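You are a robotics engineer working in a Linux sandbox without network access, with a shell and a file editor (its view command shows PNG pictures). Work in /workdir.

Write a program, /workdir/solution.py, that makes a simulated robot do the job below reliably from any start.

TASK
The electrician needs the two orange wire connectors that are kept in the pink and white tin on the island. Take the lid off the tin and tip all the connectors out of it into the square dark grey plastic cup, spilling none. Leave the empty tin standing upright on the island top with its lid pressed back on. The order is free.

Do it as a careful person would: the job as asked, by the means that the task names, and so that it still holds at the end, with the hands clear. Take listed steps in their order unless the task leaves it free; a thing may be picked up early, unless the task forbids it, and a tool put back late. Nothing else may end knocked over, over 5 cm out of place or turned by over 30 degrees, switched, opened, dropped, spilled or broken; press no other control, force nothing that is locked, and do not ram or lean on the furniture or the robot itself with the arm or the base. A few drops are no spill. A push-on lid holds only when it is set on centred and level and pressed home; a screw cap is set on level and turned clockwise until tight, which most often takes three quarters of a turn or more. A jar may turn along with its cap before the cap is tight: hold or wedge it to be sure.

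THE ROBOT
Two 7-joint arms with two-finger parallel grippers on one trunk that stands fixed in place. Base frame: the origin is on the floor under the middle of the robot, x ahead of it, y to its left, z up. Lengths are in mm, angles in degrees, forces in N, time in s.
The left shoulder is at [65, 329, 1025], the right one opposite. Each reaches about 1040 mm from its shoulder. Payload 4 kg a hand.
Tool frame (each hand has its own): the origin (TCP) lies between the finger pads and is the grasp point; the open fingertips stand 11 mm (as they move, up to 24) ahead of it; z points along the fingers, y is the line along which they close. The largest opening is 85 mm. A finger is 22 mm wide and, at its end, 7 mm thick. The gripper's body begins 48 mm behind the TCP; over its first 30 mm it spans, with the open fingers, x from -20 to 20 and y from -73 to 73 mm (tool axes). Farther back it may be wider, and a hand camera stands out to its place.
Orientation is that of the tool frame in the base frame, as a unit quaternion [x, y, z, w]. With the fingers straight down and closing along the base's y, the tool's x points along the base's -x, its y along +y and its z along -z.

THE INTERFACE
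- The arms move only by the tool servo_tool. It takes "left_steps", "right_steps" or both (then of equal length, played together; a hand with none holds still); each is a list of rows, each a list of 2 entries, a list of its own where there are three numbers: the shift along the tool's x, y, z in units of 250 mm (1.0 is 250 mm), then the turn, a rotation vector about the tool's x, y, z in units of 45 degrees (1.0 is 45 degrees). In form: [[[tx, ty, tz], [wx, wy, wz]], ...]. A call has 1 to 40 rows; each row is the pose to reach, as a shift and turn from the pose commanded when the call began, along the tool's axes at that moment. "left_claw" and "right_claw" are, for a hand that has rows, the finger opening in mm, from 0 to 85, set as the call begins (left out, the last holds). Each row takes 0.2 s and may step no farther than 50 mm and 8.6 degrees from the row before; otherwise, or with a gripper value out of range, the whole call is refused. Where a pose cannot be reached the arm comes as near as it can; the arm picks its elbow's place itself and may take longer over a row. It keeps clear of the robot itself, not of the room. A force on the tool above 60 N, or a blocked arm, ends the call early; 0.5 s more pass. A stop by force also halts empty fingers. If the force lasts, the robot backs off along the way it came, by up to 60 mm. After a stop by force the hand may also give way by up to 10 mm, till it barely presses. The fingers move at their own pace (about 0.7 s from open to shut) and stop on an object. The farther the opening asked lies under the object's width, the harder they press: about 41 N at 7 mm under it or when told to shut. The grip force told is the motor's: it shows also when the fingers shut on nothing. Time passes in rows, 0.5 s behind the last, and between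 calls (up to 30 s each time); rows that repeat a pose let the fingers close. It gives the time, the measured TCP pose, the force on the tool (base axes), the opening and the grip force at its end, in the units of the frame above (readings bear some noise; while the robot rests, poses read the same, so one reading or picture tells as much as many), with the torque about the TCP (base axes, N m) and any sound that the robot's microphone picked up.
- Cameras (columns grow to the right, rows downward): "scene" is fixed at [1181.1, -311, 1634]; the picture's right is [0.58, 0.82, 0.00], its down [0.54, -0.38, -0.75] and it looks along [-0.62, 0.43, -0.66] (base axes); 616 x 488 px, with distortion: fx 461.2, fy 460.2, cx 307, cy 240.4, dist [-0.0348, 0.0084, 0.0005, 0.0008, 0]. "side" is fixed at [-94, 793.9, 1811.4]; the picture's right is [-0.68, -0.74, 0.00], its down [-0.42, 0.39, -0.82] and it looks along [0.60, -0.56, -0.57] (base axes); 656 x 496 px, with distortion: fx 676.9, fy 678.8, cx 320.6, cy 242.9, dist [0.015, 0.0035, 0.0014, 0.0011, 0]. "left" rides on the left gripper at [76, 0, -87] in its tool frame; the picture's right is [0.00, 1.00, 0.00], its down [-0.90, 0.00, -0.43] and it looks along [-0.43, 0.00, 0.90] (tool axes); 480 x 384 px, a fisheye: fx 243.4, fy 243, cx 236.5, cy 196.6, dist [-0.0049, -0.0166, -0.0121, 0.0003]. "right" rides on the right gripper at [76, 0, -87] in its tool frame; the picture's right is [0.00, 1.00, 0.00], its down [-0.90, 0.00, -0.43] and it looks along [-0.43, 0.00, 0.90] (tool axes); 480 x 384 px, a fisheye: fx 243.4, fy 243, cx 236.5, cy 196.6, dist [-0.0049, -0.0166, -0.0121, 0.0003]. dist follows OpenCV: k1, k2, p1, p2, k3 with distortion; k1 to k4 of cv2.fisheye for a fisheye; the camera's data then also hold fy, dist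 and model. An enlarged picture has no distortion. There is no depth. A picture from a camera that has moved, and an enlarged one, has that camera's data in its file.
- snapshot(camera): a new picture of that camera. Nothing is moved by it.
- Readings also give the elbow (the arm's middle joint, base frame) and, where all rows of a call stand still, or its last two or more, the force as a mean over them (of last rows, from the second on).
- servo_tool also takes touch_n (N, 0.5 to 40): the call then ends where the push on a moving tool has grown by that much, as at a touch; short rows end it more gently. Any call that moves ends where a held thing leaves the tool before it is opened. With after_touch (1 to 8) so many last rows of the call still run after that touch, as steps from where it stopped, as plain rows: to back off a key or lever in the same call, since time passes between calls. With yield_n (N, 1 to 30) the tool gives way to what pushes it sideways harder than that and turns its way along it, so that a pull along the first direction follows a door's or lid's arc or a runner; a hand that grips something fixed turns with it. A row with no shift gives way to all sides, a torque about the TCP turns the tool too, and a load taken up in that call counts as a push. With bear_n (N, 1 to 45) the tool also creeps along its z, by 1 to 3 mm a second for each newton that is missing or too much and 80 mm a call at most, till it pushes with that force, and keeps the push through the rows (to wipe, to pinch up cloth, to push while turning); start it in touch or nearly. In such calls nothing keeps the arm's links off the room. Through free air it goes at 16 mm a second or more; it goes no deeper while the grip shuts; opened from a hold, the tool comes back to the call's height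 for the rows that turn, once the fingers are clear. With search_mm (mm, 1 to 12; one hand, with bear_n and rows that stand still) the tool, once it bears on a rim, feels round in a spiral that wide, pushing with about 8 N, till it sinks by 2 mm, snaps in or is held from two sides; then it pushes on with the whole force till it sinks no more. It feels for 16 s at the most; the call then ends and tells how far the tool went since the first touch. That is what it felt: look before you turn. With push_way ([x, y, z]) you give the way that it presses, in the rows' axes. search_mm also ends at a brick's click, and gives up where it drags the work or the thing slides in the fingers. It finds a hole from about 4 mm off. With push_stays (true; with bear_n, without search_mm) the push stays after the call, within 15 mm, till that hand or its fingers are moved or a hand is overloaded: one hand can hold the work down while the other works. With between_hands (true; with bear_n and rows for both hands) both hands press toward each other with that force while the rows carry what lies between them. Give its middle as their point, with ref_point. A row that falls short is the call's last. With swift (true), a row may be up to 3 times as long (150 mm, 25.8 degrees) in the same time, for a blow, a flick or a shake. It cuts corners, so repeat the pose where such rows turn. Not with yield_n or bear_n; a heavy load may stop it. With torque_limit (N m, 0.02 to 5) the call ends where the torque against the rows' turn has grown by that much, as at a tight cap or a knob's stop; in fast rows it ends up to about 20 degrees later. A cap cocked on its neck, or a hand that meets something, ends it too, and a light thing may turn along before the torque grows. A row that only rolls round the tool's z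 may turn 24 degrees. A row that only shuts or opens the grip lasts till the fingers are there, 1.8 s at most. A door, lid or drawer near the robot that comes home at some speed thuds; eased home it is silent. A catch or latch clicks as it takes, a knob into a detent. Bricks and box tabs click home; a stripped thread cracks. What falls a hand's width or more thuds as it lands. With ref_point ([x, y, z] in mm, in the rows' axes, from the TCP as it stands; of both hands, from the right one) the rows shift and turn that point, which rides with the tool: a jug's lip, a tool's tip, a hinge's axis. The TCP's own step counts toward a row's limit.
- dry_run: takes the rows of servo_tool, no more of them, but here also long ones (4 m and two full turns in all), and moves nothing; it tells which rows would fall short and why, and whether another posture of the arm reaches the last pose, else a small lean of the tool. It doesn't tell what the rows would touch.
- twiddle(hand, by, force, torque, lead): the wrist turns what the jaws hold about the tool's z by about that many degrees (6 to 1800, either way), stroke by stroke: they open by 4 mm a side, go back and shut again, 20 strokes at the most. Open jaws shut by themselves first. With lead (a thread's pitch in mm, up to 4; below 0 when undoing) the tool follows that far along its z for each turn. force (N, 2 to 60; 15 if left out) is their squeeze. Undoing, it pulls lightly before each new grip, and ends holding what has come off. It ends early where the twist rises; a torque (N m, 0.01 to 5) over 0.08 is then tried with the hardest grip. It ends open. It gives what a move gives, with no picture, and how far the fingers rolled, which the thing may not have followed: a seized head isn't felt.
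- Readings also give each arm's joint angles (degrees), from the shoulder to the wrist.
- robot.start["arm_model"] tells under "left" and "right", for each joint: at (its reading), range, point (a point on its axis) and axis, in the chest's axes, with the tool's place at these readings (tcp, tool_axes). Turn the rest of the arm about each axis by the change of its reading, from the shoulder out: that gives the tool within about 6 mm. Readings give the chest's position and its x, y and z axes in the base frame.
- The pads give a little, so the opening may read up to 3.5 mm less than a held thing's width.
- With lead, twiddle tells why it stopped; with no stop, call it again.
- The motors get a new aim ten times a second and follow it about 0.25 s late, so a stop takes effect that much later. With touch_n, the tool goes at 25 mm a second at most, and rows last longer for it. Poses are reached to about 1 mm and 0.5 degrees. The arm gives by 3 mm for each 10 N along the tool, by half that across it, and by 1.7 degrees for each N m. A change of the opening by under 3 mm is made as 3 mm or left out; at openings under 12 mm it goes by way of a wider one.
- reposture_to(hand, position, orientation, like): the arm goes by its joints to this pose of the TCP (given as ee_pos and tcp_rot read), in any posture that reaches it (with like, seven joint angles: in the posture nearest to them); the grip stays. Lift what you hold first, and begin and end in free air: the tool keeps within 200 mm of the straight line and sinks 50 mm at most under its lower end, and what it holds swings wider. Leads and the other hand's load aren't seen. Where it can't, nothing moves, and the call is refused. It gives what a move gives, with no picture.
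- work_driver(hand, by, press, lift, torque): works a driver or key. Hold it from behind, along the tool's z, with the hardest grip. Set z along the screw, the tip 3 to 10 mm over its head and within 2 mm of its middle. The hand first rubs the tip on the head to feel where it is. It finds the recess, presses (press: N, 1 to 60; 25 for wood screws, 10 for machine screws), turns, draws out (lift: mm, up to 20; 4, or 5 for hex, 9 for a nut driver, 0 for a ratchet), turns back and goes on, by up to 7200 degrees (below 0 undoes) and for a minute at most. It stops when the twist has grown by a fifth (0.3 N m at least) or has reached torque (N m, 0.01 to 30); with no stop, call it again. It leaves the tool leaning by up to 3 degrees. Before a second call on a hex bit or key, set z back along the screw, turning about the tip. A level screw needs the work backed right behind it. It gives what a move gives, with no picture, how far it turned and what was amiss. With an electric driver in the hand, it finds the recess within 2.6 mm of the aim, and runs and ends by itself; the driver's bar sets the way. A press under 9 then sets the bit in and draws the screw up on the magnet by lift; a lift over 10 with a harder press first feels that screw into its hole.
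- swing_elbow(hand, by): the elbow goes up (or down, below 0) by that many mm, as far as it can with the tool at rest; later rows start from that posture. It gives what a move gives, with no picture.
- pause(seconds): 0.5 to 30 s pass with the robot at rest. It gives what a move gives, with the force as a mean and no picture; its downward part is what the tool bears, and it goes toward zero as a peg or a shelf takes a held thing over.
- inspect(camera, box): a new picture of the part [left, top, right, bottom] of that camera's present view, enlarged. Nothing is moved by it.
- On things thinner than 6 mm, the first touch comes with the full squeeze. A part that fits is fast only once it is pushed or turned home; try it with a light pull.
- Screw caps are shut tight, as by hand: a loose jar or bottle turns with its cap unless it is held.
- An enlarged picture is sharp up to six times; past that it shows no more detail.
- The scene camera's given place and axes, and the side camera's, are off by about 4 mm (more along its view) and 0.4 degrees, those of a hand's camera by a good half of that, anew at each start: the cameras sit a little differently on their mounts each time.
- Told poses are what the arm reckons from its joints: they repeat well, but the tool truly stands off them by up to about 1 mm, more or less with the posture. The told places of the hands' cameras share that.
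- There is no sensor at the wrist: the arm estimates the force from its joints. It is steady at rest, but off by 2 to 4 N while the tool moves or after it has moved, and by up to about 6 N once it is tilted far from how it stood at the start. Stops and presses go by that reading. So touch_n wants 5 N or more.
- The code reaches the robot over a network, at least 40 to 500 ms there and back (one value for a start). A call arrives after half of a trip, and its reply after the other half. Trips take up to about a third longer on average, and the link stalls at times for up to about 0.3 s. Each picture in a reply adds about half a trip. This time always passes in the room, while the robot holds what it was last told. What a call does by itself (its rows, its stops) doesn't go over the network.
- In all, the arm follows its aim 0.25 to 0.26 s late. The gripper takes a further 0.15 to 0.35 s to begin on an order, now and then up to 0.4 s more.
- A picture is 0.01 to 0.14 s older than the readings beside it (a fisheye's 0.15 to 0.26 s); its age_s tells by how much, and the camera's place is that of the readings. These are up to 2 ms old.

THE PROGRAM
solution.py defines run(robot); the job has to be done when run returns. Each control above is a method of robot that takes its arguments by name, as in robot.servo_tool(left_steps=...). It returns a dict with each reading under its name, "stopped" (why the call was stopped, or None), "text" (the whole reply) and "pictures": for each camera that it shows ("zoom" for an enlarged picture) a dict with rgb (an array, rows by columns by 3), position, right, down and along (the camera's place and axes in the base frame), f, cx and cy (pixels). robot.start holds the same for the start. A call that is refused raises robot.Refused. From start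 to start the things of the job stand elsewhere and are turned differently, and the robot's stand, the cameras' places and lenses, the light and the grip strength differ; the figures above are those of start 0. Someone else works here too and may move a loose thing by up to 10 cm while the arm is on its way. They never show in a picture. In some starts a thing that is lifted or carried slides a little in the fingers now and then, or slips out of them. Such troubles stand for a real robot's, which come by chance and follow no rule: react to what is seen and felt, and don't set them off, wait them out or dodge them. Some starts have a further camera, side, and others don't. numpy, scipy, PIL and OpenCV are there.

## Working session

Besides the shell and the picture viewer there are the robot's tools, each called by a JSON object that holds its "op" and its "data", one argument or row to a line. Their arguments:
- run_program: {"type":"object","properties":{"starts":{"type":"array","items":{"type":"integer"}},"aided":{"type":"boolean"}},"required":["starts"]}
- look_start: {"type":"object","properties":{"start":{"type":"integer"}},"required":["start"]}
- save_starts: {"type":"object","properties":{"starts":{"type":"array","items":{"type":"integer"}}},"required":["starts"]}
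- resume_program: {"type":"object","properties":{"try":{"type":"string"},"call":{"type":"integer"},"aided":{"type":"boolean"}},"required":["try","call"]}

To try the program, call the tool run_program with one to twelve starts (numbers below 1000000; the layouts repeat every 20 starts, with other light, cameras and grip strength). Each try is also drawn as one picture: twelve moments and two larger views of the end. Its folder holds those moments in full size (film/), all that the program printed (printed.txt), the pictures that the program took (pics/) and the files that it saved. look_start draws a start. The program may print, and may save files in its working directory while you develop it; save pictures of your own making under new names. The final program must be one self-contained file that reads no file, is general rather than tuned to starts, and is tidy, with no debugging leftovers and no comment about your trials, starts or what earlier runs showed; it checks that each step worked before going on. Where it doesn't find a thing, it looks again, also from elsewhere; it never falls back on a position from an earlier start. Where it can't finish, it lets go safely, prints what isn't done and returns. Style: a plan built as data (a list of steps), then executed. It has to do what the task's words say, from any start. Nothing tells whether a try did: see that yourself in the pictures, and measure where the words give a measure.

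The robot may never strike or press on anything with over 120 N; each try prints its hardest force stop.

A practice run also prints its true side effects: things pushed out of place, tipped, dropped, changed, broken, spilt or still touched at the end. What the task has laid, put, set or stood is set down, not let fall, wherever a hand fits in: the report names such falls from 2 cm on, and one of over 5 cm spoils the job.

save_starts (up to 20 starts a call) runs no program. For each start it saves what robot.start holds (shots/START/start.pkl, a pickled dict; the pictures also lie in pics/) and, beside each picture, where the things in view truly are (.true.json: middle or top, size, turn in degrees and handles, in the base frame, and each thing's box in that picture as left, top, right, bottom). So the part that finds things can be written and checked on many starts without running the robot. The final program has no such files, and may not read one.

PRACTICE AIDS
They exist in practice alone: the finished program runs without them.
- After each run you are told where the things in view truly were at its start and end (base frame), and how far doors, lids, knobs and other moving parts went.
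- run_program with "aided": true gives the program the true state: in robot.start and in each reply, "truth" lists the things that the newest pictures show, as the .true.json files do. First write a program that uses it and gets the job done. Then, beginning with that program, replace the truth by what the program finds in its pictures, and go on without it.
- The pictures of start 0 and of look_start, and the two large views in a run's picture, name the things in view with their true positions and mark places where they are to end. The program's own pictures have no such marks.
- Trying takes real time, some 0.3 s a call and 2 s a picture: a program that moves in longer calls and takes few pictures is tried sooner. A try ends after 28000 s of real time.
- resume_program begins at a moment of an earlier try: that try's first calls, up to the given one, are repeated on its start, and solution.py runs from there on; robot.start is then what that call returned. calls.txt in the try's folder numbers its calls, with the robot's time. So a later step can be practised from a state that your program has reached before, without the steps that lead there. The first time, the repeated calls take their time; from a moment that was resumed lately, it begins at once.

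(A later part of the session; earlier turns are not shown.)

```bash
cd /workdir; cat src/5_job.py src/6_plan.py
```

```text
# ---------------------------------------------------------------------------- the job

Pour = namedtuple("Pour", "face dip posture azimuth side height")


class Job:
    """What is known of the things, and the steps that act on them."""

    def __init__(self, robot):
        self.rig = Rig(robot)
        self.room = Room(np.zeros(3))
        self.worker = self.helper = self.eyes = self.bare = None
        self.tin = self.cup = None
        self.lid = None  # its pose while it lies on the island
        self.carried = self.grip = None  # the shape in the worker's hand, and its pose in the tool frame
        self.hold_azimuth = self.pour = None
        self.surveyed = self.sure = self.poured = self.askew = self.pressed = False
        self.covered = True
        self.doubts = []

    # ------------------------------------------------------------------ getting about

    def things(self, *without):
        known = {"tin": (self.tin, SHUT_TIN), "lid": (self.lid, LID), "cup": (self.cup, CUP)}
        return [thing for name, thing in known.items() if thing[0] is not None and name not in without]

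    def cost(self, hand, track, *without):
        """How awkward and how tight a track of joints is; the things named are left out."""
        arm = self.rig.arms[hand]
        return arm.strain(track) + crowding(self.room.gap(arm.balls(track), self.things(*without)))

    def best_posture(self, hand, pose, way_out=(), without=()):
        """Cost, and joints at the end of `way_out`, of the best posture that reaches `pose`."""
        arm, now = self.rig.arms[hand], self.rig.joints(hand)
        path = [pose] + subdivide([pose, *way_out], 45, 10)
        options = [(np.inf, None)]
        for q in arm.postures(pose):
            track = arm.follow(path, q)
            if track is not None:
                options.append((self.cost(hand, track, *without) + np.abs(track[-1] - now).max() / 5, track[-1]))
        return cheapest(options)

    def travel(self, hand, pose, q):
        """Bring the empty hand to `pose` in a posture like `q`, over whatever is in the way."""
        rig, arm = self.rig, self.rig.arms[hand]
        rig.lift_elbow(hand)
        now, others = rig.joints(hand), rig.balls("left" if hand == "right" else "right")
        room_needed = min(45.0, self.room.gap(arm.balls([now, q]), self.things()) - 6)
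        arm_needed = min(30.0, ball_gap(arm.balls([now, q]), others) - 6)
        for height in (0, HIGH - 100, HIGH - 50, HIGH, HIGH + 60):
            path = arm.sweep([now, arm.lifted(now, height), arm.lifted(q, height), q])[:-1] + [pose]
            track = arm.follow(path, now)
            if track is None or np.abs(track[-1] - q)[4:].max() > 0.8:
                continue
            swept = arm.balls(track)
            if self.room.gap(swept, self.things()) >= room_needed and ball_gap(swept, others) >= arm_needed:
                stopped = rig.glide(hand, simplified(path))
                if stopped and "fell short" not in stopped:
                    raise Trouble(stopped)
                rig.lift_elbow(hand)
                if not stopped and np.abs(rig.joints(hand) - q).max() < 0.9:
                    return
                break
        self.rise(hand)
        above = arm.lifted(q, HIGH)
        rig.reposture(hand, arm.forward(above)[0], above)
        rig.move(hand, simplified(arm.sweep([above, q])[:-1] + [pose]))

    def rise(self, hand):
        """Take a hand that is clear of things up to the height for travel."""
        arm, now = self.rig.arms[hand], self.rig.joints(hand)
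        path = arm.sweep([now, arm.lifted(now, HIGH)])
        if path:
            self.rig.move(hand, simplified(path))

    def park(self, hand, toward):
        """Put a hand high and out of the other's way, pointing `toward` a place."""
        shoulder = self.rig.arms[hand].shoulder
        aside = np.sign(shoulder[1])
        place = shoulder + 380 * heading(aside * max(aside * azimuth_of(toward - shoulder), -10))
        place[2] = HIGH + 30
        pose = Pose(place, hand_axes(azimuth_of(toward - place), 30))
        _, q = self.best_posture(hand, pose)
        if q is None:
            raise Trouble(f"there is no place to rest the {hand} hand")
        self.travel(hand, pose, q)

    def carry(self, poses, **pace):
        """Take the carried thing through `poses`."""
        self.rig.move(self.worker, [pose @ self.grip.inverse for pose in poses], **pace)

    def open_hand(self, height):
        """The worker lets go of what it has set down and draws its fingers up."""
        rig, hand = self.rig, self.worker
        rig.jaws(hand, OPEN)
        self.carried = None
        rig.move(hand, [rig.pose(hand).raised(height)], step=8)

    # ------------------------------------------------------------------ looking

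    def look_down(self, point, short, dips=(70, 56, 42)):
        """Put the worker's camera at `point`, or up to `short` nearer to the shoulder."""
        azimuth = azimuth_of(point - self.rig.arms[self.worker].shoulder)
        options = []
        for back, dip, lift in product((0, short / 2, short), dips, (0, 50)):
            pose = eye_over(point - back * heading(azimuth) + lift * UP, azimuth, dip)
            cost, q = self.best_posture(self.worker, pose)
            options.append((cost + (dips[0] - dip) / 15 + back / 30 + lift / 25, pose, q))
            if options[-1][0] < 0.7:
                break
        _, pose, q = cheapest(options)
        if q is not None:
            self.travel(self.worker, pose, q)
        return q is not None

    def find(self, shapes, guess):
        """A sighting from straight above of one of `shapes`, sought at `guess` and then round it."""
        for place in [guess] + [guess.shifted(150 * heading(azimuth)) for azimuth in range(0, 360, 72)]:
            for _ in range(3):
                sighting = self.look_down(place.p + LOOK_HEIGHT * UP, 90) and self.eyes.locate(shapes, place, 140)
                if not sighting:
                    break
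                if flat_distance(sighting.pose.p, place.p) < 30:
                    return sighting
                place = upright(sighting)
        raise Trouble(f"the {shapes[0].name} was not found")

    def check_place(self, shape, expected, tolerance, least=0.55):
        """Measure a thing from where the worker is; it must still stand about where expected."""
        sighting = self.eyes.locate([shape], expected, 40, least)
        if not sighting or max(upright(sighting, expected.yaw).gap_to(expected)) > tolerance:
            raise Trouble(f"the {shape.name} is not where it was")
        return upright(sighting, expected.yaw)

    def check_grip(self):
        """Measure how the carried thing sits in the worker's hand."""
        grip = self.rig.holds(self.worker, self.carried.width) and self.eyes.in_hand(self.carried, self.grip)
        if not grip:
            raise Trouble(f"the {self.carried.name} has slipped")
        self.grip = grip

    def likely_places(self):
        """Where the tin may be: by the first pictures, then by new ones as the hands look about."""
        yield from pink_places(self.rig.robot.start["pictures"].values())
        for azimuth, hand in product((0, 40, -40), self.rig.arms):
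            self.park(hand, 800 * heading(azimuth))
            yield from pink_places([Eyes(self.rig, camera).picture() for camera in (hand, "scene")])

    def spot_tin(self):
        """Find the tin roughly; the arm nearer to it becomes the worker."""
        arms = self.rig.arms
        for place in self.likely_places():
            self.worker, self.helper = sorted(arms, key=lambda hand: flat_distance(arms[hand].shoulder, place.p))
            self.eyes = Eyes(self.rig, self.worker)
            self.park(self.helper, place.p)
            sighting = self.look_down(place.p + SURVEY_HEIGHT * UP, 120) and self.eyes.locate([SHUT_TIN], place, 140)
            if sighting:
                self.tin = upright(sighting)
                return
        raise Trouble("the tin was not found")

    def glimpses(self):
        """Three pictures from close together, beginning where the worker is."""
        here, pictures = self.rig.pose(self.worker), [self.eyes.picture()]
        for back, aside in ((55, 0), (25, 50)):
            self.rig.move(self.worker, [here.shifted(aside * heading(here.yaw + 90) - back * heading(here.yaw))])
            pictures.append(self.eyes.picture())
        return pictures

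    def survey(self):
        """Look round the tin for the cup, for what else stands there, and for bare places."""
        outward = azimuth_of(self.tin.p - self.rig.arms[self.worker].shoulder)
        pictures, tins, cups = [], [self.tin], []
        for ahead, aside in ((-90, 110), (90, 0), (-90, -110), (60, -280), (60, 280)):
            point = self.tin.p + ahead * heading(outward) + aside * heading(outward + 90) + SURVEY_HEIGHT * UP
            if (len(pictures) < 9 or not cups) and self.look_down(point, 120, dips=(58, 44)):
                pictures += self.glimpses()
                tin = seek_standing(pictures[-3], SHUT_TIN, self.tin, 140)
                cup = seek_standing(pictures[-3], CUP, self.tin, 420)
                tins += [upright(tin)] if tin.quality >= 0.55 else []
                cups += [cup] if cup.quality >= 0.6 else []
        if not cups:
            raise Trouble("the cup was not found")
        self.tin, self.cup = tins[-1], upright(max(cups, key=lambda cup: cup.quality))
        self.eyes.offset += pad_offset(pictures, self.rig.pose(self.worker))
        pictures = without_hand(pictures)
        points = np.vstack([raised_points(pictures[k:k + 3]) for k in range(0, len(pictures), 3)])
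        for pose, shape in [(tin, SHUT_TIN) for tin in tins] + [(upright(cup), CUP) for cup in cups]:
            points = points[shape.distances(pose, points) > 0.21 * shape.width]
        self.room = Room(self.tin.p, without_strays(points, 28.0, 80))
        self.bare = bare_places(pictures, self.tin.p)
        self.surveyed = True

    def take_stock(self):
        """See where the tin stands, and whether the lid is on it or where else."""
        sighting = self.find([SHUT_TIN, OPEN_TIN], self.tin)
        self.tin, self.covered = upright(sighting), sighting.shape is SHUT_TIN
        self.lid = None if self.covered else upright(self.find([LID], self.lid or self.tin))
        self.sure = True

    # ------------------------------------------------------------------ taking the lid off

    def steady_tin(self):
        """The helper takes the tin by its waist while the worker watches from above."""
        rig, options = self.rig, []
        for azimuth, height in product(self.tin.yaw + 90 * np.arange(4), (95, 55)):
            grip = side_grip(self.tin, azimuth, HOLD_DIP)
            before = grip.shifted(-80 * grip.R[:, 2])
            waiting = before.shifted(150 * UP - 70 * heading(azimuth))
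            top = lid_grip(self.tin.raised(LID_SEAT), azimuth)
            hold_cost, hold_q = self.best_posture(self.helper, grip, [before, waiting], ["tin"])
            top_cost, top_q = self.best_posture(self.worker, top, [top.raised(height)], ["tin"])
            if hold_q is not None and top_q is not None:
                apart = ball_gap(rig.arms[self.helper].balls([hold_q]), rig.arms[self.worker].balls([top_q]))
                cost = hold_cost + top_cost + crowding(apart) - height / 20
                options.append((cost, azimuth, waiting, hold_q, top.raised(height), top_q))
        if not options:
            raise Trouble("the two hands cannot both reach the tin")
        _, self.hold_azimuth, waiting, hold_q, watch, top_q = cheapest(options)
        self.travel(self.worker, watch, top_q)
        self.travel(self.helper, waiting, hold_q)

        self.tin = self.check_place(SHUT_TIN, self.tin, 20)
        grip = side_grip(self.tin, nearest_face(self.tin, self.hold_azimuth), HOLD_DIP)
        rig.move(self.helper, [grip.shifted(-80 * grip.R[:, 2])], step=25)
        self.tin = self.check_place(SHUT_TIN, self.tin, 4)
        if rig.feel(self.helper, grip, force=8, step=5):
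            raise Trouble("the helper's fingers met the tin")
        self.tin = self.check_place(SHUT_TIN, self.tin, 8)
        rig.jaws(self.helper, TIN_WIDTH - 10)
        if not rig.holds(self.helper, TIN_WIDTH):
            raise Trouble("the helper's fingers did not close on the tin")

    def grip_lid(self, lid, azimuth):
        """Lower the worker's fingers round the lid, which leaves them little room, and grip it."""
        rig, hand = self.rig, self.worker
        grip = lid_grip(lid, nearest_face(lid, azimuth))
        across, offset = grip.R[:, 1], 0.0
        for _ in range(6):
            aim = grip.shifted(offset * across)
            rig.move(hand, [aim.raised(26)], step=15)
            unloaded = rig.moment(hand)
            if not rig.feel(hand, aim, force=8) or rig.pose(hand).p[2] < aim.p[2] + 4:
                break
            rig.stay(hand, 3, bear_n=12)
            offset += 1.5 * np.sign((rig.moment(hand) - unloaded) @ np.cross(across, UP))
        else:
            raise Trouble("the fingers did not go down round the lid")
        rig.jaws(hand, LID_WIDTH - 10)
        if not rig.holds(hand, LID_WIDTH):
            raise Trouble("the fingers did not close on the lid")
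        self.grip = rig.pose(hand).inverse @ Pose(lid.p, turning(UP, nearest_face(lid, azimuth)))

    def pull_lid(self):
        rig, hand = self.rig, self.worker
        self.tin = self.check_place(SHUT_TIN, self.tin, 10)
        self.grip_lid(self.tin.raised(LID_SEAT), self.hold_azimuth)
        start = rig.pose(hand)
        rig.move(hand, [start.raised(25)], step=4)
        self.carried, self.covered, self.askew = LID, False, False
        rig.move(hand, [start.raised(45)], step=15)
        self.check_grip()

    def lay_lid_down(self):
        rig, hand, arm = self.rig, self.worker, self.rig.arms[self.worker]
        here, helper = rig.pose(hand), rig.balls(self.helper)
        options = []
        for place in self.bare:
            if not 135 < flat_distance(place, self.tin.p) < 380 or flat_distance(place, self.cup.p) < 150:
                continue
            down = Pose(place + LID_GRIP_HEIGHT * UP, here.R)
            over = down.raised(here.p[2] - down.p[2])
            track = arm.follow(subdivide([here, over, down], 45, 8), rig.joints(hand))
            if track is not None:
                way, lowering = arm.balls(track), arm.balls(track[-3:])
                tight = min(self.room.gap(way, self.things("tin", "lid"), floor=0), ball_gap(lowering, helper),
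                            self.room.gap(lowering, self.things("lid"), floor=0))
                cost = arm.strain(track) + crowding(tight) + flat_distance(place, self.tin.p) / 100
                options.append((cost, over, down))
        if not options:
            raise Trouble("there is no free place for the lid")
        _, over, down = cheapest(options)
        self.lid = standing(*down.p[:2], (down @ self.grip).yaw)
        rig.move(hand, [over, down.raised(35)], step=25)
        if not rig.feel(hand, down.raised(-5)):
            raise Trouble("the lid did not meet the island")
        self.open_hand(30)
        rig.move(hand, [over])

    def release_tin(self):
        rig, hand = self.rig, self.helper
        rig.jaws(hand, OPEN)
        here = rig.pose(hand)
        before = here.shifted(-80 * here.R[:, 2])
        rig.move(hand, [before], step=20)
        rig.move(hand, [before.shifted(150 * UP - 70 * heading(azimuth_of(here.R[:, 2])))])
        self.park(hand, self.cup.p)

    # ------------------------------------------------------------------ pouring

    def pour_path(self, tin, grip, pour):
        """The tin's poses from where it stands to above the cup, and from there to fully tipped."""
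        tipping = [pouring_tin(self.cup, grip, pour.azimuth, pour.side, tilt) for tilt in np.linspace(0, POUR_TILT, 15)]
        lifted = tin.raised(pour.height - tin.p[2])
        return [tin, lifted, tipping[0].raised(pour.height - tipping[0].p[2]), tipping[0]], tipping

    def choose_pour(self):
        hand, arm = self.worker, self.rig.arms[self.worker]
        grips = []
        for face, dip in product(self.tin.yaw + 90 * np.arange(4), (25.0, 33.0)):
            tool = side_grip(self.tin, face, dip)
            for q in arm.postures(tool):
                track = arm.follow(subdivide([tool, tool.raised(1), tool.raised(130)], 45, 8), q)
                if track is not None:
                    grips.append((self.cost(hand, track, "tin") + (dip - 25) / 8, face, dip, track))
        outward = azimuth_of(self.cup.p - arm.shoulder)
        best = (np.inf, None)
        for grip_cost, face, dip, rising in sorted(grips, key=lambda option: option[0]):
            tin = standing(*self.tin.p[:2], face)
            grip = tin.inverse @ side_grip(tin, face, dip)
            for swing, side, height in product((0, -25, 25, -50, 50), (1, -1), (130, 220)):
                cost = grip_cost + abs(swing) / 50 + (height - 130) / 45
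                if cost >= best[0]:
                    continue
                pour = Pour(face, dip, rising[-1], outward + swing, side, ISLAND_TOP + height)
                carrying, tipping = self.pour_path(tin, grip, pour)
                path = subdivide(carrying[1:], 40, 10) + tipping[1:]
                track = arm.follow([pose @ grip for pose in path], rising[-1])
                if track is not None:
                    balls = np.vstack([arm.balls(track), tin_balls(path)])
                    cost += arm.strain(track) + crowding(self.room.gap(balls))
                    cost += crowding(self.room.gap(arm.balls(track), self.things("tin")), 15)
                    best = cheapest([best, (cost, pour)])
        if best[1] is None:
            raise Trouble("no way to pour is within reach")
        return best[1]

    def take_tin(self):
        rig, hand = self.rig, self.worker
        self.cup = upright(self.find([CUP], self.cup))
        self.tin = upright(self.find([OPEN_TIN], self.tin))
        self.pour = self.choose_pour()
        self.tin = standing(*self.tin.p[:2], self.pour.face)
        self.travel(hand, side_grip(self.tin, self.pour.face, self.pour.dip).raised(130), self.pour.posture)
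        for tolerance in (20, 6):
            self.tin = self.check_place(OPEN_TIN, self.tin, tolerance)
            tool = side_grip(self.tin, self.tin.yaw, self.pour.dip)
            rig.move(hand, [tool.raised(88)], step=15)
        if rig.feel(hand, tool, force=8, step=5):
            raise Trouble("a finger met the tin's rim")
        rig.jaws(hand, TIN_WIDTH - 10)
        if not rig.holds(hand, TIN_WIDTH):
            raise Trouble("the fingers did not close on the tin")
        self.carried, self.grip = OPEN_TIN, rig.pose(hand).inverse @ self.tin
        self.check_grip()

    def empty_tin(self):
        """Tip the tin over the cup. Part way, before anything slides, the camera sees into both."""
        carrying, tipping = self.pour_path(self.tin, self.grip.inverse, self.pour)
        self.carry(carrying[1:2], step=15)
        self.check_grip()
        if self.grip.inverse.p[2] > TIN_HEIGHT - 30:
            raise Trouble("the tin has slid too far down in the fingers")
        self.carry(carrying[2:] + tipping[1:7], step=25, turn=6)
        self.check_grip()
        for _ in range(2):
            self.check_place(CUP, self.cup, 13, least=0.42)
            self.carry(tipping[7:], step=15, turn=3)
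            self.rig.stay(self.worker, 5)
            self.carry(tipping[-2:5:-1], step=25, turn=6)
            self.check_grip()
            self.poured = orange_share(self.eyes.picture(), OPEN_TIN, self.rig.pose(self.worker) @ self.grip) < 0.01
            if self.poured:
                return

    def stand_tin(self):
        """Right the tin, however far it is tipped, and set it down where it stood."""
        rig, hand = self.rig, self.worker
        now = rig.pose(hand) @ self.grip
        carrying, tipping = self.pour_path(self.tin, self.grip.inverse, self.pour)
        if flat_distance(now.p, self.tin.p) > 25:
            way_back = [pose for pose in tipping[::-1] if pose.R[2, 2] > now.R[2, 2] + 0.02]
            self.carry(way_back + (carrying[2:0:-1] if way_back else carrying[1:2]), step=25, turn=6)
            self.grip = self.eyes.in_hand(OPEN_TIN, self.grip) or self.grip
            self.carry([self.tin.raised(60)], step=20)
        if not rig.feel(hand, self.tin.raised(-20) @ self.grip.inverse, step=4):
            raise Trouble("the tin did not meet the island")
        self.open_hand(100)

    def check_cup(self):
        self.cup = upright(self.find([CUP], self.cup))
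        filled = orange_share(self.eyes.picture(), CUP, self.cup) > 0.003
        if not (filled or self.poured):
            raise Trouble("the connectors are still in the tin")
        if not (filled and self.poured):
            self.doubts.append("the tin may not be empty" if filled else "no connector can be seen in the cup")
        self.poured = True
        self.tin = upright(self.find([OPEN_TIN], self.tin))

    # ------------------------------------------------------------------ putting the lid back

    def take_lid(self):
        rig, hand = self.rig, self.worker
        options = []
        for azimuth in self.lid.yaw + 90 * np.arange(4):
            grip = lid_grip(self.lid, azimuth)
            onto = lid_grip(self.tin.raised(LID_SEAT), nearest_face(self.tin, azimuth))
            sight = eye_over(self.tin.p + SIGHT_HEIGHT * UP, onto.yaw)
            cost, q = self.best_posture(hand, grip.raised(35), [grip.raised(150)], ["lid"])
            options.append((cost + self.best_posture(hand, onto, [onto.raised(50), sight], ["tin"])[0], azimuth, q))
        cost, azimuth, q = cheapest(options)
        if not np.isfinite(cost):
            raise Trouble("the lid is out of reach")
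        self.lid = standing(*self.lid.p[:2], azimuth)
        self.travel(hand, lid_grip(self.lid, azimuth).raised(150), q)
        self.lid = self.check_place(LID, self.lid, 25)
        rig.move(hand, [lid_grip(self.lid, self.lid.yaw).raised(55)], step=30)
        self.lid = self.check_place(LID, self.lid, 8)
        self.grip_lid(self.lid, azimuth)
        self.carried = LID
        self.check_grip()
        self.carry([self.lid.raised(150)], step=15)
        self.check_grip()

    def set_lid_on(self):
        """Measure the tin past the held lid and lower the lid till it touches, round the rim."""
        rig, hand = self.rig, self.worker
        self.tin = standing(*self.tin.p[:2], nearest_face(self.tin, (rig.pose(hand) @ self.grip).yaw))
        for _ in range(3):
            rig.move(hand, [eye_over(self.tin.p + SIGHT_HEIGHT * UP, self.tin.yaw)], step=25)
            self.check_grip()
            self.tin = self.check_place(OPEN_TIN, self.tin, 20)
            seat = self.tin.raised(LID_SEAT)
            self.carry([seat.raised(45), seat.raised(28)], step=20)
            touched = rig.feel(hand, seat.raised(-6) @ self.grip.inverse, step=2)
            if touched and (rig.pose(hand) @ self.grip).p[2] < seat.p[2] + 10:
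                self.open_hand(55)
                self.lid, self.covered = None, True
                return
            self.carry([seat.raised(45)], step=8)
        raise Trouble("the lid did not go down round the tin's rim")

    def press_lid(self):
        """Press on the middle of the lid with the shut fingertips till it has snapped home."""
        rig, hand = self.rig, self.worker
        options = []
        for azimuth in self.tin.yaw + 90 * np.arange(4):
            top = lid_grip(self.tin.raised(LID_SEAT), azimuth)
            options.append((*self.best_posture(hand, top.raised(25), [top.raised(55)], ["tin"]), top))
        _, q, top = cheapest(options)
        if q is None:
            raise Trouble("the tin is out of reach")
        if flat_distance(rig.pose(hand).p, top.p) > 12 or rig.pose(hand).p[2] > top.p[2] + 80:
            self.travel(hand, top.raised(55), q)
        self.tin = self.check_place(SHUT_TIN, self.tin, 15)
        rig.jaws(hand, 0)
        top = Pose(self.tin.p + (SHUT_TIN.height + SHUT_FINGERTIP) * UP, hand_axes(rig.pose(hand).yaw, 90))
        rig.move(hand, [top.raised(15)], step=20)
        if not rig.feel(hand, top.raised(-8)):
            raise Trouble("the fingertips did not meet the lid")
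        for force in (15, 30, 42):
            if force <= 30 or rig.last_heard("pop", "snap") != "snap":
                rig.stay(hand, 5, bear_n=force)
        rig.glide(hand, [top.raised(15)], step=5)
        rig.move(hand, [top.raised(30)], step=10, **{f"{hand}_claw": OPEN})
        self.askew = rig.last_heard("pop", "snap") != "snap"
        if self.askew:
            raise Trouble("the lid did not snap home")
        self.tin = self.check_place(SHUT_TIN, self.tin, 15)
        self.pressed = True

    # ------------------------------------------------------------------ letting go

    def holding(self):
        return self.carried is not None and self.rig.holds(self.worker, self.carried.width)

    def put_back(self):
        if self.holding():
            self.lay_lid_down() if self.carried is LID else self.stand_tin()

    def lower_in_place(self):
        if self.holding():
            here = self.rig.pose(self.worker)
            self.rig.feel(self.worker, here.raised(ISLAND_TOP + 10 - here.p[2]), step=4)

    def clear_worker(self):
        low = ISLAND_TOP + TIN_HEIGHT + 45 - self.rig.pose(self.worker).p[2]
        if low > 0 or self.rig.opening(self.worker) < OPEN - 2:
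            self.open_hand(max(low, 0.0))
        self.rise(self.worker)

    def clear_helper(self):
        if self.rig.pose(self.helper).p[2] < ISLAND_TOP + TIN_HEIGHT:
            self.release_tin()


# ---------------------------------------------------------------------------- the plan

Stage = namedtuple("Stage", "goal done steps")

PLAN = [
    Stage("survey the island", lambda job: job.surveyed,
          [Job.spot_tin, Job.survey]),
    Stage("find the tin and its lid", lambda job: job.sure,
          [Job.take_stock]),
    Stage("take the lid off", lambda job: not job.covered or (job.poured and not job.askew),
          [Job.steady_tin, Job.pull_lid, Job.lay_lid_down, Job.release_tin]),
    Stage("tip the connectors into the cup", lambda job: job.poured,
          [Job.take_tin, Job.empty_tin, Job.stand_tin, Job.check_cup]),
    Stage("set the lid on the empty tin", lambda job: job.poured and job.covered,
          [Job.take_lid, Job.set_lid_on]),
    Stage("press the lid home", lambda job: job.pressed,
          [Job.press_lid, Job.clear_worker]),
]
LETTING_GO = [Job.put_back, Job.lower_in_place, Job.clear_worker, Job.clear_helper]
MOST_TROUBLES = 6


def let_go(job):
    """Set down whatever is held and take both hands clear, as far as that can be done."""
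    for step in LETTING_GO if job.worker else []:
        try:
            step(job)
        except Trouble as trouble:
            print(f"While letting go: {trouble}")


def run(robot):
    """Carry out the first stage that is not done, till none is left; after a trouble, look afresh."""
    job, troubles = Job(robot), 0
    while (undone := [stage for stage in PLAN if not stage.done(job)]) and troubles <= MOST_TROUBLES:
        try:
            for step in undone[0].steps:
                step(job)
        except Trouble as trouble:
            print(f"Could not {undone[0].goal}: {trouble}")
            troubles, job.sure = troubles + 1, False
            let_go(job)
    if undone:
        print("Not done: " + "; ".join(stage.goal for stage in undone))
    elif job.doubts:
        print("The tin is shut again, but " + " and ".join(job.doubts))
    else:
        print("Done: the connectors are in the cup and the empty tin stands shut.")
```

```bash
cd /workdir; cat src/1_geometry.py src/2_outlines.py src/2_scene.py
```

```text
"""Empty the wire connectors from the lidded tin into the square cup and shut the tin again.

One hand (the helper) steadies the tin while the other (the worker) pulls the lid off and lays
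it down. The worker then pours, stands the tin back, sets the lid on and presses it home.
Lengths are in mm, angles in degrees (joint vectors in radians), forces in N.
"""
from collections import namedtuple
from itertools import product

import cv2
import numpy as np
from scipy import ndimage
from scipy.spatial import cKDTree
from scipy.spatial.transform import Rotation

# Sizes of the furniture and of the things of the job.
ISLAND_TOP = 890.0
TIN_WIDTH, TIN_HEIGHT = 74.0, 113.0
LID_WIDTH, LID_HEIGHT = 82.0, 18.0
LID_SEAT = 98.0  # from the tin's foot to the lower edge of the shut lid
CUP_WIDTH, CUP_HEIGHT = 110.0, 85.0
CORNER = 14.0  # the least radius of their upright edges

# The hand: its camera's place, and balls (x, y, z, radius) that cover it, in the tool frame.
OPEN = 85.0
SHUT_FINGERTIP = 24.0  # ahead of the tool's origin
CAMERA_PLACE = np.array([76.0, 0.0, -87.0])
HAND_BALLS = np.array(
    [(0, side * y, z, r) for side in (-1, 1)
     for y, z, r in ((48, 2, 12), (51, -18, 14), (57, -40, 21), (52, -75, 21))]
    + [(0, 0, -72, 26)] + [(0, 0, z, 39) for z in (-115, -155, -195, -235, -275)]
    + [(-42, 0, -93, 18), (-42, 0, -112, 18), (81, 0, -100, 20), (60, -25, -152, 22), (60, 25, -152, 22)],
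    float)
LINK_RADIUS = 50.0

UP = np.array([0.0, 0.0, 1.0])


class Trouble(Exception):
    """A step did not work."""


# ---------------------------------------------------------------------------- geometry

def heading(azimuth):
    return np.array([np.cos(np.radians(azimuth)), np.sin(np.radians(azimuth)), 0.0])


def azimuth_of(vector):
    return float(np.degrees(np.arctan2(vector[1], vector[0])))


def turning(axis, angle):
    return Rotation.from_rotvec(np.radians(angle) * np.asarray(axis, float)).as_matrix()


def flat_distance(a, b):
    return float(np.hypot(a[0] - b[0], a[1] - b[1]))


def hand_axes(azimuth, dip):
    """Tool axes with the fingers `dip` under the level, closing level, the camera on top."""
    ahead, c, s = heading(azimuth), np.cos(np.radians(dip)), np.sin(np.radians(dip))
    x, z = s * ahead + c * UP, c * ahead - s * UP
    return np.column_stack([x, np.cross(z, x), z])


class Pose:
    """A place `p` and axes `R`. A thing's pose is that of the middle of its underside."""

    def __init__(self, p, R=None):
        self.p = np.array(p, float)
        self.R = np.eye(3) if R is None else R

    def __matmul__(self, other):
        return Pose(self.p + self.R @ other.p, self.R @ other.R)

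    @property
    def inverse(self):
        return Pose(-self.R.T @ self.p, self.R.T)

    @property
    def yaw(self):
        return azimuth_of(self.R[:, 0])

    def carry(self, points):
        return np.asarray(points, float) @ self.R.T + self.p

    def shifted(self, shift):
        return Pose(self.p + shift, self.R)

    def nudged(self, change):
        """Shifted along and turned about its own axes by the six numbers of `change`."""
        return self @ Pose(change[:3], Rotation.from_rotvec(change[3:], degrees=True).as_matrix())

    def raised(self, height):
        return self.shifted(height * UP)

    def spun(self, angle):
        return Pose(self.p, self.R @ turning(UP, angle))

    def gap_to(self, other):
        """Distance and angle to another pose."""
        turn = Rotation.from_matrix(self.R.T @ other.R)
        return float(np.linalg.norm(other.p - self.p)), float(np.degrees(turn.magnitude()))


def standing(x, y, yaw=0.0, z=ISLAND_TOP):
    return Pose((x, y, z), turning(UP, yaw))


def subdivide(poses, step, turn):
    """The path through `poses`, without the first, in pieces of at most `step` and `turn`."""
    path = []
    for a, b in zip(poses, poses[1:]):
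        distance, angle = a.gap_to(b)
        count = max(1, int(np.ceil(max(distance / step, angle / turn))))
        swing = Rotation.from_matrix(a.R.T @ b.R).as_rotvec()
        path += [Pose(a.p + (b.p - a.p) * s, a.R @ Rotation.from_rotvec(swing * s).as_matrix())
                 for s in np.arange(1, count + 1) / count]
    return path


def simplified(path):
    """`path` without the poses that lie too close to the one before them."""
    kept = [path[0]]
    for pose, following in zip(path[1:], path[2:]):
        distance, angle = kept[-1].gap_to(following)
        if distance > 38 or angle > 7:
            kept.append(pose)
    return kept[1:] + [path[-1]]


def rounded_square(half, corner, z):
    """Points round a level square with rounded corners, and the outward direction at each."""
    flat, ring = half - corner, []
    for side in (0, 90, 180, 270):
        out, along = heading(side), heading(side + 90)
        ring += [(half * out + s * along, out) for s in np.linspace(-flat, flat, 11)]
        ring += [(flat * (out + along) + corner * heading(side + a), heading(side + a)) for a in (18, 36, 54, 72)]
    points, outward = np.moveaxis(np.array(ring), 1, 0)
    return points + z * UP, outward


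# ---------------------------------------------------------------------------- arm model

class ArmModel:
    """Kinematics of one arm, for choosing grips and postures before moving."""

    def __init__(self, start, hand):
        model = start["arm_model"][hand]
        chest = Pose(start["chest position"], np.array(start["chest axes"]).T)
        self.zero = np.radians(model["at"])
        self.low, self.high = np.radians(model["range"]).T
        self.points = chest.carry(model["point"])
        axes = np.array(model["axis"]) @ chest.R.T
        self.axes = axes / np.linalg.norm(axes, axis=1, keepdims=True)
        self.cross = np.array([np.cross(np.eye(3), axis) for axis in self.axes])
        self.tool = chest @ Pose(model["tcp"], Rotation.from_matrix(np.array(model["tool_axes"]).T).as_matrix())
        self.shoulder = self.points[1]

    def forward(self, q):
        """The tool's pose, and each joint's place and axis."""
        change = (q - self.zero)[:, None, None]
        turns = np.eye(3) + np.sin(change) * self.cross + (1 - np.cos(change)) * (self.cross @ self.cross)
        R, shift = np.eye(3), np.zeros(3)
        points, axes = np.empty((7, 3)), np.empty((7, 3))
        for i in range(7):
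            points[i], axes[i] = R @ self.points[i] + shift, R @ self.axes[i]
            R = R @ turns[i]
            shift = points[i] - R @ self.points[i]
        return Pose(shift, R) @ self.tool, points, axes

    def solve(self, pose, q, rounds=15, easing=0):
        """Joints near `q` that reach `pose`, or None. The first `easing` rounds also relax the posture."""
        for k in range(rounds):
            tool, points, axes = self.forward(q)
            error = np.r_[(pose.p - tool.p) / 300, Rotation.from_matrix(pose.R @ tool.R.T).as_rotvec()]
            if k >= easing and np.abs(error).max() < 2e-3:
                return q
            jacobian = np.vstack([np.cross(axes, tool.p - points).T / 300, axes.T])
            inverse = jacobian.T @ np.linalg.inv(jacobian @ jacobian.T + 2e-3 * np.eye(6))
            change = inverse @ error
            if k < easing:
                relax = -0.15 * ((2 * q - self.low - self.high) / (self.high - self.low)) ** 5
                relax[2] -= 0.5 * q[2]
                change += relax - inverse @ (jacobian @ relax)
            q = np.clip(q + change * min(1.0, 0.4 / np.abs(change).max()), self.low, self.high)
        return None

    def postures(self, pose):
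        """The different elbow-up postures that reach `pose`."""
        wrist = pose.carry((0, 0, -310)) - self.shoulder
        if np.linalg.norm(wrist) > 735:
            return []
        facing = np.radians(azimuth_of(wrist)) * np.sign(self.axes[0, 2])
        found = []
        for twist, bend, roll in product((-1.0, 1.0), (-1.0, 1.0), (-1.5, 1.5)):
            q = self.solve(pose, np.array([facing, 0.6, 0.0, 1.4, twist, bend, roll]), 45, 25)
            if q is not None and abs(q[2]) < 1.3 and all(np.abs(q - other).max() > 0.6 for other in found):
                found.append(q)
        return found

    def follow(self, poses, q):
        """The joints along a path that begins in posture `q`, or None if it is out of reach."""
        track = []
        for pose in poses:
            q = self.solve(pose, q)
            if q is None:
                return None
            track.append(q)
        return np.array(track)

    def lifted(self, q, height):
        """`q` with the arm swung up at the shoulder till the tool is at `height`, or as far as it goes."""
        pitch = np.radians(2) * np.eye(7)[1]
        while self.forward(q)[0].p[2] < height:
            higher = max(q + pitch, q - pitch, key=lambda other: self.forward(other)[0].p[2])
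            if self.forward(higher)[0].p[2] < self.forward(q)[0].p[2] + 1:
                break
            q = higher
        return q

    def sweep(self, postures):
        """The tool's poses as the joints go evenly through `postures`, without the first."""
        poses = []
        for a, b in zip(postures, postures[1:]):
            count = int(np.ceil(np.degrees(np.abs(b - a).max()) / 3))
            poses += [self.forward(q)[0] for q in np.linspace(a, b, count + 1)[1:]]
        return poses

    def strain(self, track):
        """A cost that grows as a track comes near the ends of the joints' ranges."""
        margin = np.degrees(np.minimum(track - self.low, self.high - track)).min(axis=0)
        wanted = np.array([20, 20, 20, 12, 40, 15, 30])
        stretched = max(0.0, 1 - np.degrees(track[:, 3].min()) / 35)
        return float(10 * np.sum(np.maximum(0, 1 - margin / wanted) ** 2) + 10 * stretched ** 2)

    def balls(self, track):
        """Balls that cover the hand and the arm in all postures of a track."""
        covered = []
        for q in track:
            tool, points, _ = self.forward(q)
            links = np.vstack([np.linspace(points[5], points[3], 6), np.linspace(points[3], points[1], 6)[1:]])
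            covered += [np.c_[tool.carry(HAND_BALLS[:, :3]), HAND_BALLS[:, 3]],
                        np.c_[links, np.full(len(links), LINK_RADIUS)]]
        return np.vstack(covered)


def ball_gap(a, b):
    """The smallest gap between two sets of balls."""
    return float((np.linalg.norm(a[:, None, :3] - b[:, :3], axis=2) - a[:, 3:] - b[:, 3]).min())


# ---------------------------------------------------------------------------- outlines in pictures

def project(camera, points):
    """The pixels of points; NaN for those that the lens does not take in."""
    axes = np.array([camera["right"], camera["down"], camera["along"]])
    x, y, z = np.moveaxis((np.asarray(points, float) - camera["position"]) @ axes.T, -1, 0)
    spread = np.maximum(np.hypot(x, y), 1e-6)
    angle = np.arctan2(spread, z)
    angle = np.where(angle < 1.02, angle, np.nan)
    k = camera.get("dist", np.zeros(5))
    if camera.get("model") == "fisheye":
        radius = angle * np.polyval([k[3], k[2], k[1], k[0], 1], angle ** 2)
    else:
        radius = np.tan(angle) * np.polyval([k[4], k[1], k[0], 1], np.tan(angle) ** 2)
    return np.stack([camera["cx"] + camera["f"] * radius * x / spread,
                     camera["cy"] + camera.get("fy", camera["f"]) * radius * y / spread], axis=-1)


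def sample(image, camera, points):
    """The values of `image`, made from the picture of `camera`, at points; NaN out of view."""
    pixels = np.nan_to_num(project(camera, points), nan=-9).astype(np.float32)
    values = cv2.remap(np.float32(image), pixels.reshape(-1, pixels.shape[-2], 2), None, cv2.INTER_LINEAR,
                       borderMode=cv2.BORDER_CONSTANT, borderValue=(np.nan,) * 3)
    return values.reshape(pixels.shape[:-1] + image.shape[2:])


def pinkness(picture):
    """How pink each pixel is. Narrow highlights take the value of what lies on both their sides."""
    rgb = picture["rgb"].astype(np.float32)
    pink = rgb @ np.array([1, -2, 1], np.float32) / 60
    size = 2 * int(picture["f"] / 40) + 1
    lack = cv2.morphologyEx(pink, cv2.MORPH_BLACKHAT, np.ones((size, size)))
    return np.minimum(1.2, pink + lack * np.clip((rgb[..., 0] - 150) / 50, 0, 1))


def darkness(picture):
    return -picture["rgb"].astype(np.float32).mean(axis=2) / 80


class Shape:
    """A square thing. `rings` (half width, corner radius, height) can make up its outline.

    `cue` turns a picture into values that fall by about 1 across the outline, going outward.
    """

    def __init__(self, name, width, height, cue, rings, aspect=1.0):
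        self.name, self.width, self.height, self.cue = name, width, height, cue
        self.rings = np.array([rounded_square(*ring)[0] for ring in rings]) * (1, aspect, 1)
        self.outward = rounded_square(*rings[0])[1]

    def distances(self, pose, points):
        """How far points are from the thing, as it stands at `pose`."""
        local = pose.inverse.carry(points)
        beside = np.linalg.norm(np.maximum(np.abs(local[:, :2]) - self.width / 2 + CORNER, 0), axis=1) - CORNER
        return np.hypot(np.maximum(beside, 0), np.maximum(local[:, 2] - self.height, 0))

    def outline(self, pose, camera):
        """The points, in the thing's frame, that `camera` sees on its outline."""
        rays = self.rings - pose.inverse.carry(camera["position"])
        slope = np.sum(rays * self.outward, axis=2) / np.abs(rays[..., 2])
        return self.rings[slope.argmax(axis=0), np.arange(len(self.outward))]


LID_RINGS = [(37.0, 14.5, 17.5), (37.9, 15.2, 16.3), (39.3, 17.0, 2.3)]
LID = Shape("lid", LID_WIDTH, LID_HEIGHT, pinkness, LID_RINGS)
SHUT_TIN = Shape("shut tin", LID_WIDTH, LID_SEAT + LID_HEIGHT, pinkness,
                 [(half, corner, LID_SEAT + z) for half, corner, z in LID_RINGS])
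OPEN_TIN = Shape("open tin", TIN_WIDTH, TIN_HEIGHT, darkness, [(35.6, 14.4, 112.5)])
CUP = Shape("cup", CUP_WIDTH, CUP_HEIGHT, darkness, [(55.1, 15.0, CUP_HEIGHT), (42.0, 12.0, 2.0)], aspect=0.956)

Sighting = namedtuple("Sighting", "shape pose quality")
STANDING = np.array([50.0, 50.0, 3.0, 0.1, 0.1, 50.0])  # how far a fit may stray, along and about each axis
GRIPPED = np.array([50.0, 2.0, 50.0, 0.4, 3.0, 0.5])


def grid(*axes):
    return np.stack(np.meshgrid(*axes, indexing="ij"), axis=-1).astype(float)


def steps(reach, step):
    return np.arange(-(reach // step), reach // step + 1) * step


def falling_edges(profiles, offsets):
    """Where along `offsets` each profile falls most steeply, and by how much it falls there."""
    falls = -ndimage.gaussian_filter1d(np.nan_to_num(np.diff(profiles, axis=-1)), 1.5, axis=-1)
    near = np.abs(np.arange(falls.shape[-1]) - falls.argmax(axis=-1)[..., None]) <= 4
    falls = np.maximum(falls, 0) * near
    middles = (offsets[1:] + offsets[:-1]) / 2
    return falls ** 2 @ middles / (np.sum(falls ** 2, axis=-1) + 1e-9), falls.sum(axis=-1)


def fit_outline(picture, image, shape, start, leeway):
    """Move `shape` from `start` till its outline lies on the edges of the cue `image`.

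    The quality of the sighting is the share of the outline that finds its edge.
    """
    change = np.zeros(6)
    pixel = np.linalg.norm(start.carry(shape.height * UP) - picture["position"]) / picture["f"]
    for window in (5.0, 4.0, 2.5, 1.5, 1.5):
        pose = start.nudged(change)
        points, outward = shape.outline(pose, picture), shape.outward
        offsets = steps(window + 2 * pixel, pixel / 2)
        found, strength = falling_edges(
            sample(image, picture, pose.carry(points[:, None] + offsets[:, None] * outward[:, None])), offsets)
        # Each edge point gives a plane through the camera, in which the outline's point should lie.
        eye = pose.inverse.carry(picture["position"])
        normals = np.cross(np.cross(UP, outward), points + found[:, None] * outward - eye)
        normals /= np.sum(normals * outward, axis=1, keepdims=True)
        jacobian = np.c_[normals, np.radians(np.cross(points, normals))]
        weights, step = np.clip(strength / 0.4, 0, 1) ** 2, np.zeros(6)
        for scale in np.geomspace(window, 0.2 * window + 0.3 * pixel, 4):
            trust = weights / (1 + ((found - jacobian @ step) / scale) ** 2) ** 2
            step = np.linalg.solve(jacobian.T * trust @ jacobian + np.diag(leeway ** -2),
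                                   jacobian.T * trust @ found - change * leeway ** -2)
        change = change + step
    on_edge = (np.abs(found - jacobian @ step) < 0.6 + 0.7 * pixel) & (strength > 0.2)
    return Sighting(shape, start.nudged(change), float(on_edge.mean()))


def seek(picture, shape, poses, shifts, leeway):
    """The likeliest sightings of `shape` among `poses`, each moved by each of the grid of `shifts`."""
    image = shape.cue(picture)
    band = 0.75 * np.linalg.norm(shifts[1, 0] - shifts[0, 0])
    scores = []
    for pose in poses:
        points = shape.outline(pose, picture)[::2]
        inside, outside = (sample(image, picture, shifts[:, :, None] + pose.carry(points + by * shape.outward[::2]))
                           for by in (-band, band))
        scores.append(np.nan_to_num(np.clip(inside - outside, -0.3, 0.7)).mean(axis=2))
    scores = np.array(scores)
    peaks = np.argwhere(scores == ndimage.maximum_filter(scores, 5))
    peaks = peaks[np.argsort(-scores[tuple(peaks.T)])[:4]]
    return [fit_outline(picture, image, shape, poses[k].shifted(shifts[i, j]), leeway) for k, i, j in peaks]


def seek_standing(picture, shape, guess, reach):
    step = np.clip(reach / 25, 3, 8)
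    shifts = grid(steps(reach, step), steps(reach, step), [0])[:, :, 0]
    sightings = seek(picture, shape, [guess.spun(angle) for angle in np.arange(-90, 90, 7.5)], shifts, STANDING)
    return max(sightings, key=lambda sighting: sighting.quality)


def seek_gripped(picture, shape, guess):
    """A gripped thing can only slide and swing between the pads, which face its y axis."""
    shifts = grid(steps(14, 2.0), [0], steps(min(50, 0.6 * shape.height), 2.0))[:, 0] @ guess.R.T
    middle = Pose(shape.height / 2 * UP)
    poses = [guess @ middle.nudged(np.array([0, 0, 0, 0, swing, 0])) @ middle.inverse for swing in steps(12, 4.0)]
    sightings = seek(picture, shape, poses, shifts, GRIPPED)
    sightings.append(fit_outline(picture, shape.cue(picture), shape, guess, GRIPPED))
    return max(sightings, key=lambda sighting: sighting.quality - sum(guess.gap_to(sighting.pose)) / 120)


def pad_offset(pictures, tool):
    """How far off the middle, along the tool's y, the camera sees the open pads.

    The brightest of several pictures shows them against a light ground. `tool` goes with the last.
    """
    image = np.min([darkness(picture) for picture in pictures], axis=0)
    offsets, signs = steps(7, 0.25), np.array([1, -1])
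    pads = [grid([-11], sign * (OPEN / 2 + 1 - offsets), np.arange(-12, 5))[0].swapaxes(0, 1) for sign in signs]
    inward, strength = falling_edges(sample(image, pictures[-1], tool.carry(pads)).mean(axis=1), offsets)
    clear = strength > 0.8
    return float(np.mean((-signs * inward)[clear])) if clear.any() else 0.0


# ---------------------------------------------------------------------------- the island as a whole

def pink_places(pictures):
    """Where the shut tin may stand, the likeliest first: lid-sized pink patches at the lid's height."""
    cell = 6.0
    places = grid(np.arange(200, 1150, cell), np.arange(-900, 900, cell), [ISLAND_TOP + SHUT_TIN.height])[:, :, 0]
    score = np.zeros(places.shape[:2])
    for picture in pictures:
        red, green, _ = np.moveaxis(picture["rgb"].astype(np.float32), -1, 0)
        pink = np.clip(3 * pinkness(picture) - 0.7, 0, 1) * (green > 0.3 * red)
        patch = np.nan_to_num(sample(pink.astype(np.float32), picture, places))
        score += np.maximum(0, ndimage.uniform_filter(patch, 11) - 0.7 * ndimage.uniform_filter(patch, 27))
    peaks = np.argwhere((score == ndimage.maximum_filter(score, 21)) & (score > 0.2))
    return [standing(*places[i, j, :2]) for i, j in peaks[np.argsort(-score[tuple(peaks.T)])[:3]]]


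def island_grid(middle, reach, cell):
    return grid(middle[0] + steps(reach, cell), middle[1] + steps(reach, cell), [ISLAND_TOP])[:, :, 0]


def without_hand(pictures):
    """The pictures' colours, NaN where they show the hand itself, which is dark in them all."""
    dark = np.max([picture["rgb"].mean(axis=2) for picture in pictures], axis=0) < 60
    hand = ndimage.binary_dilation(ndimage.binary_fill_holes(dark), iterations=5)
    return [dict(picture, rgb=np.where(hand[..., None], np.float32("nan"), picture["rgb"])) for picture in pictures]


def without_strays(points, radius, neighbours):
    return points[cKDTree(points).query_ball_point(points, radius, return_length=True) >= neighbours]


def raised_points(pictures):
    """Points on the edges of what stands on the island, from pictures taken close together.

    Each bit of the first picture gets the height at which the other pictures agree with it best.
    """
    eye = pictures[0]["position"]
    ground = island_grid(eye, 560, 2.8)

    def detail(picture, height):
        level = ground + (eye - ground) * height / (eye[2] - ISLAND_TOP)
        view = np.sqrt(sample(picture["rgb"], picture, level))
        return view - cv2.GaussianBlur(view, (7, 7), 2.5)

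    def summed(values):
        return cv2.sepFilter2D(np.abs(values).sum(axis=2), -1, np.ones(5) / 5, np.ones(5) / 5)

    first = detail(pictures[0], 0)
    heights = np.r_[-300, -150, -80, -40, -20, np.arange(-7, Room.TALLEST, 7.0)]
    mismatch = np.array([np.max([summed(first - detail(other, height)) for other in pictures[1:]], axis=0)
                         for height in heights])
    mismatch = np.nan_to_num(mismatch / (summed(first) + 0.15), nan=9)
    best, least = heights[mismatch.argmin(axis=0)], mismatch.min(axis=0)
    rival = np.where(np.abs(heights[:, None, None] - best) > 30, mismatch, 9).min(axis=0)
    in_all_views = mismatch[heights == 0][0] < 9
    found = (best > 12) & (summed(first) > 0.5) & (least < 0.55) & (rival > 1.5 * least) & in_all_views
    return without_strays((ground + (eye - ground) * best[..., None] / (eye[2] - ISLAND_TOP))[found], 10.0, 20)


def bare_places(pictures, middle):
    """Places with room for the lid: well inside the even, light surface that surrounds `middle`."""
    cell = 4.0
    ground = island_grid(middle, 440, cell)
    near = np.linalg.norm(ground[..., :2] - middle[:2], axis=2) < 170
    clearance = np.zeros(ground.shape[:2])
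    for picture in pictures:
        view = np.log(cv2.GaussianBlur(sample(picture["rgb"], picture, ground), (7, 7), 1.2) + 8)
        slope = np.hypot(*np.gradient(view, axis=(0, 1))).max(axis=2)
        even = np.nan_to_num(slope, nan=1) < 0.035
        if np.sum(even & near) > 500:
            shade = view - np.median(view[even & near], axis=0)
            patches, _ = ndimage.label(even & (shade.min(axis=2) > -0.35) & (np.ptp(shade, axis=2) < 0.25))
            surface = patches == np.bincount(patches[near], minlength=2)[1:].argmax() + 1
            clearance = np.maximum(clearance, cell * ndimage.distance_transform_edt(np.pad(surface, 1))[1:-1, 1:-1])
    return ground[::6, ::6][clearance[::6, ::6] > 0.75 * LID_WIDTH]


def orange_share(picture, shape, pose):
    """The share of the mouth of an open thing through which something orange is seen."""
    across = steps(0.4 * shape.width, 1.0)
    mouth = pose.carry(grid(across, across, [shape.height])[:, :, 0])
    red, green, blue = np.moveaxis(np.nan_to_num(sample(picture["rgb"], picture, mouth)), -1, 0)
    return float(np.mean((red > 1.5 * green + 8) & (green > blue - 3)))
```

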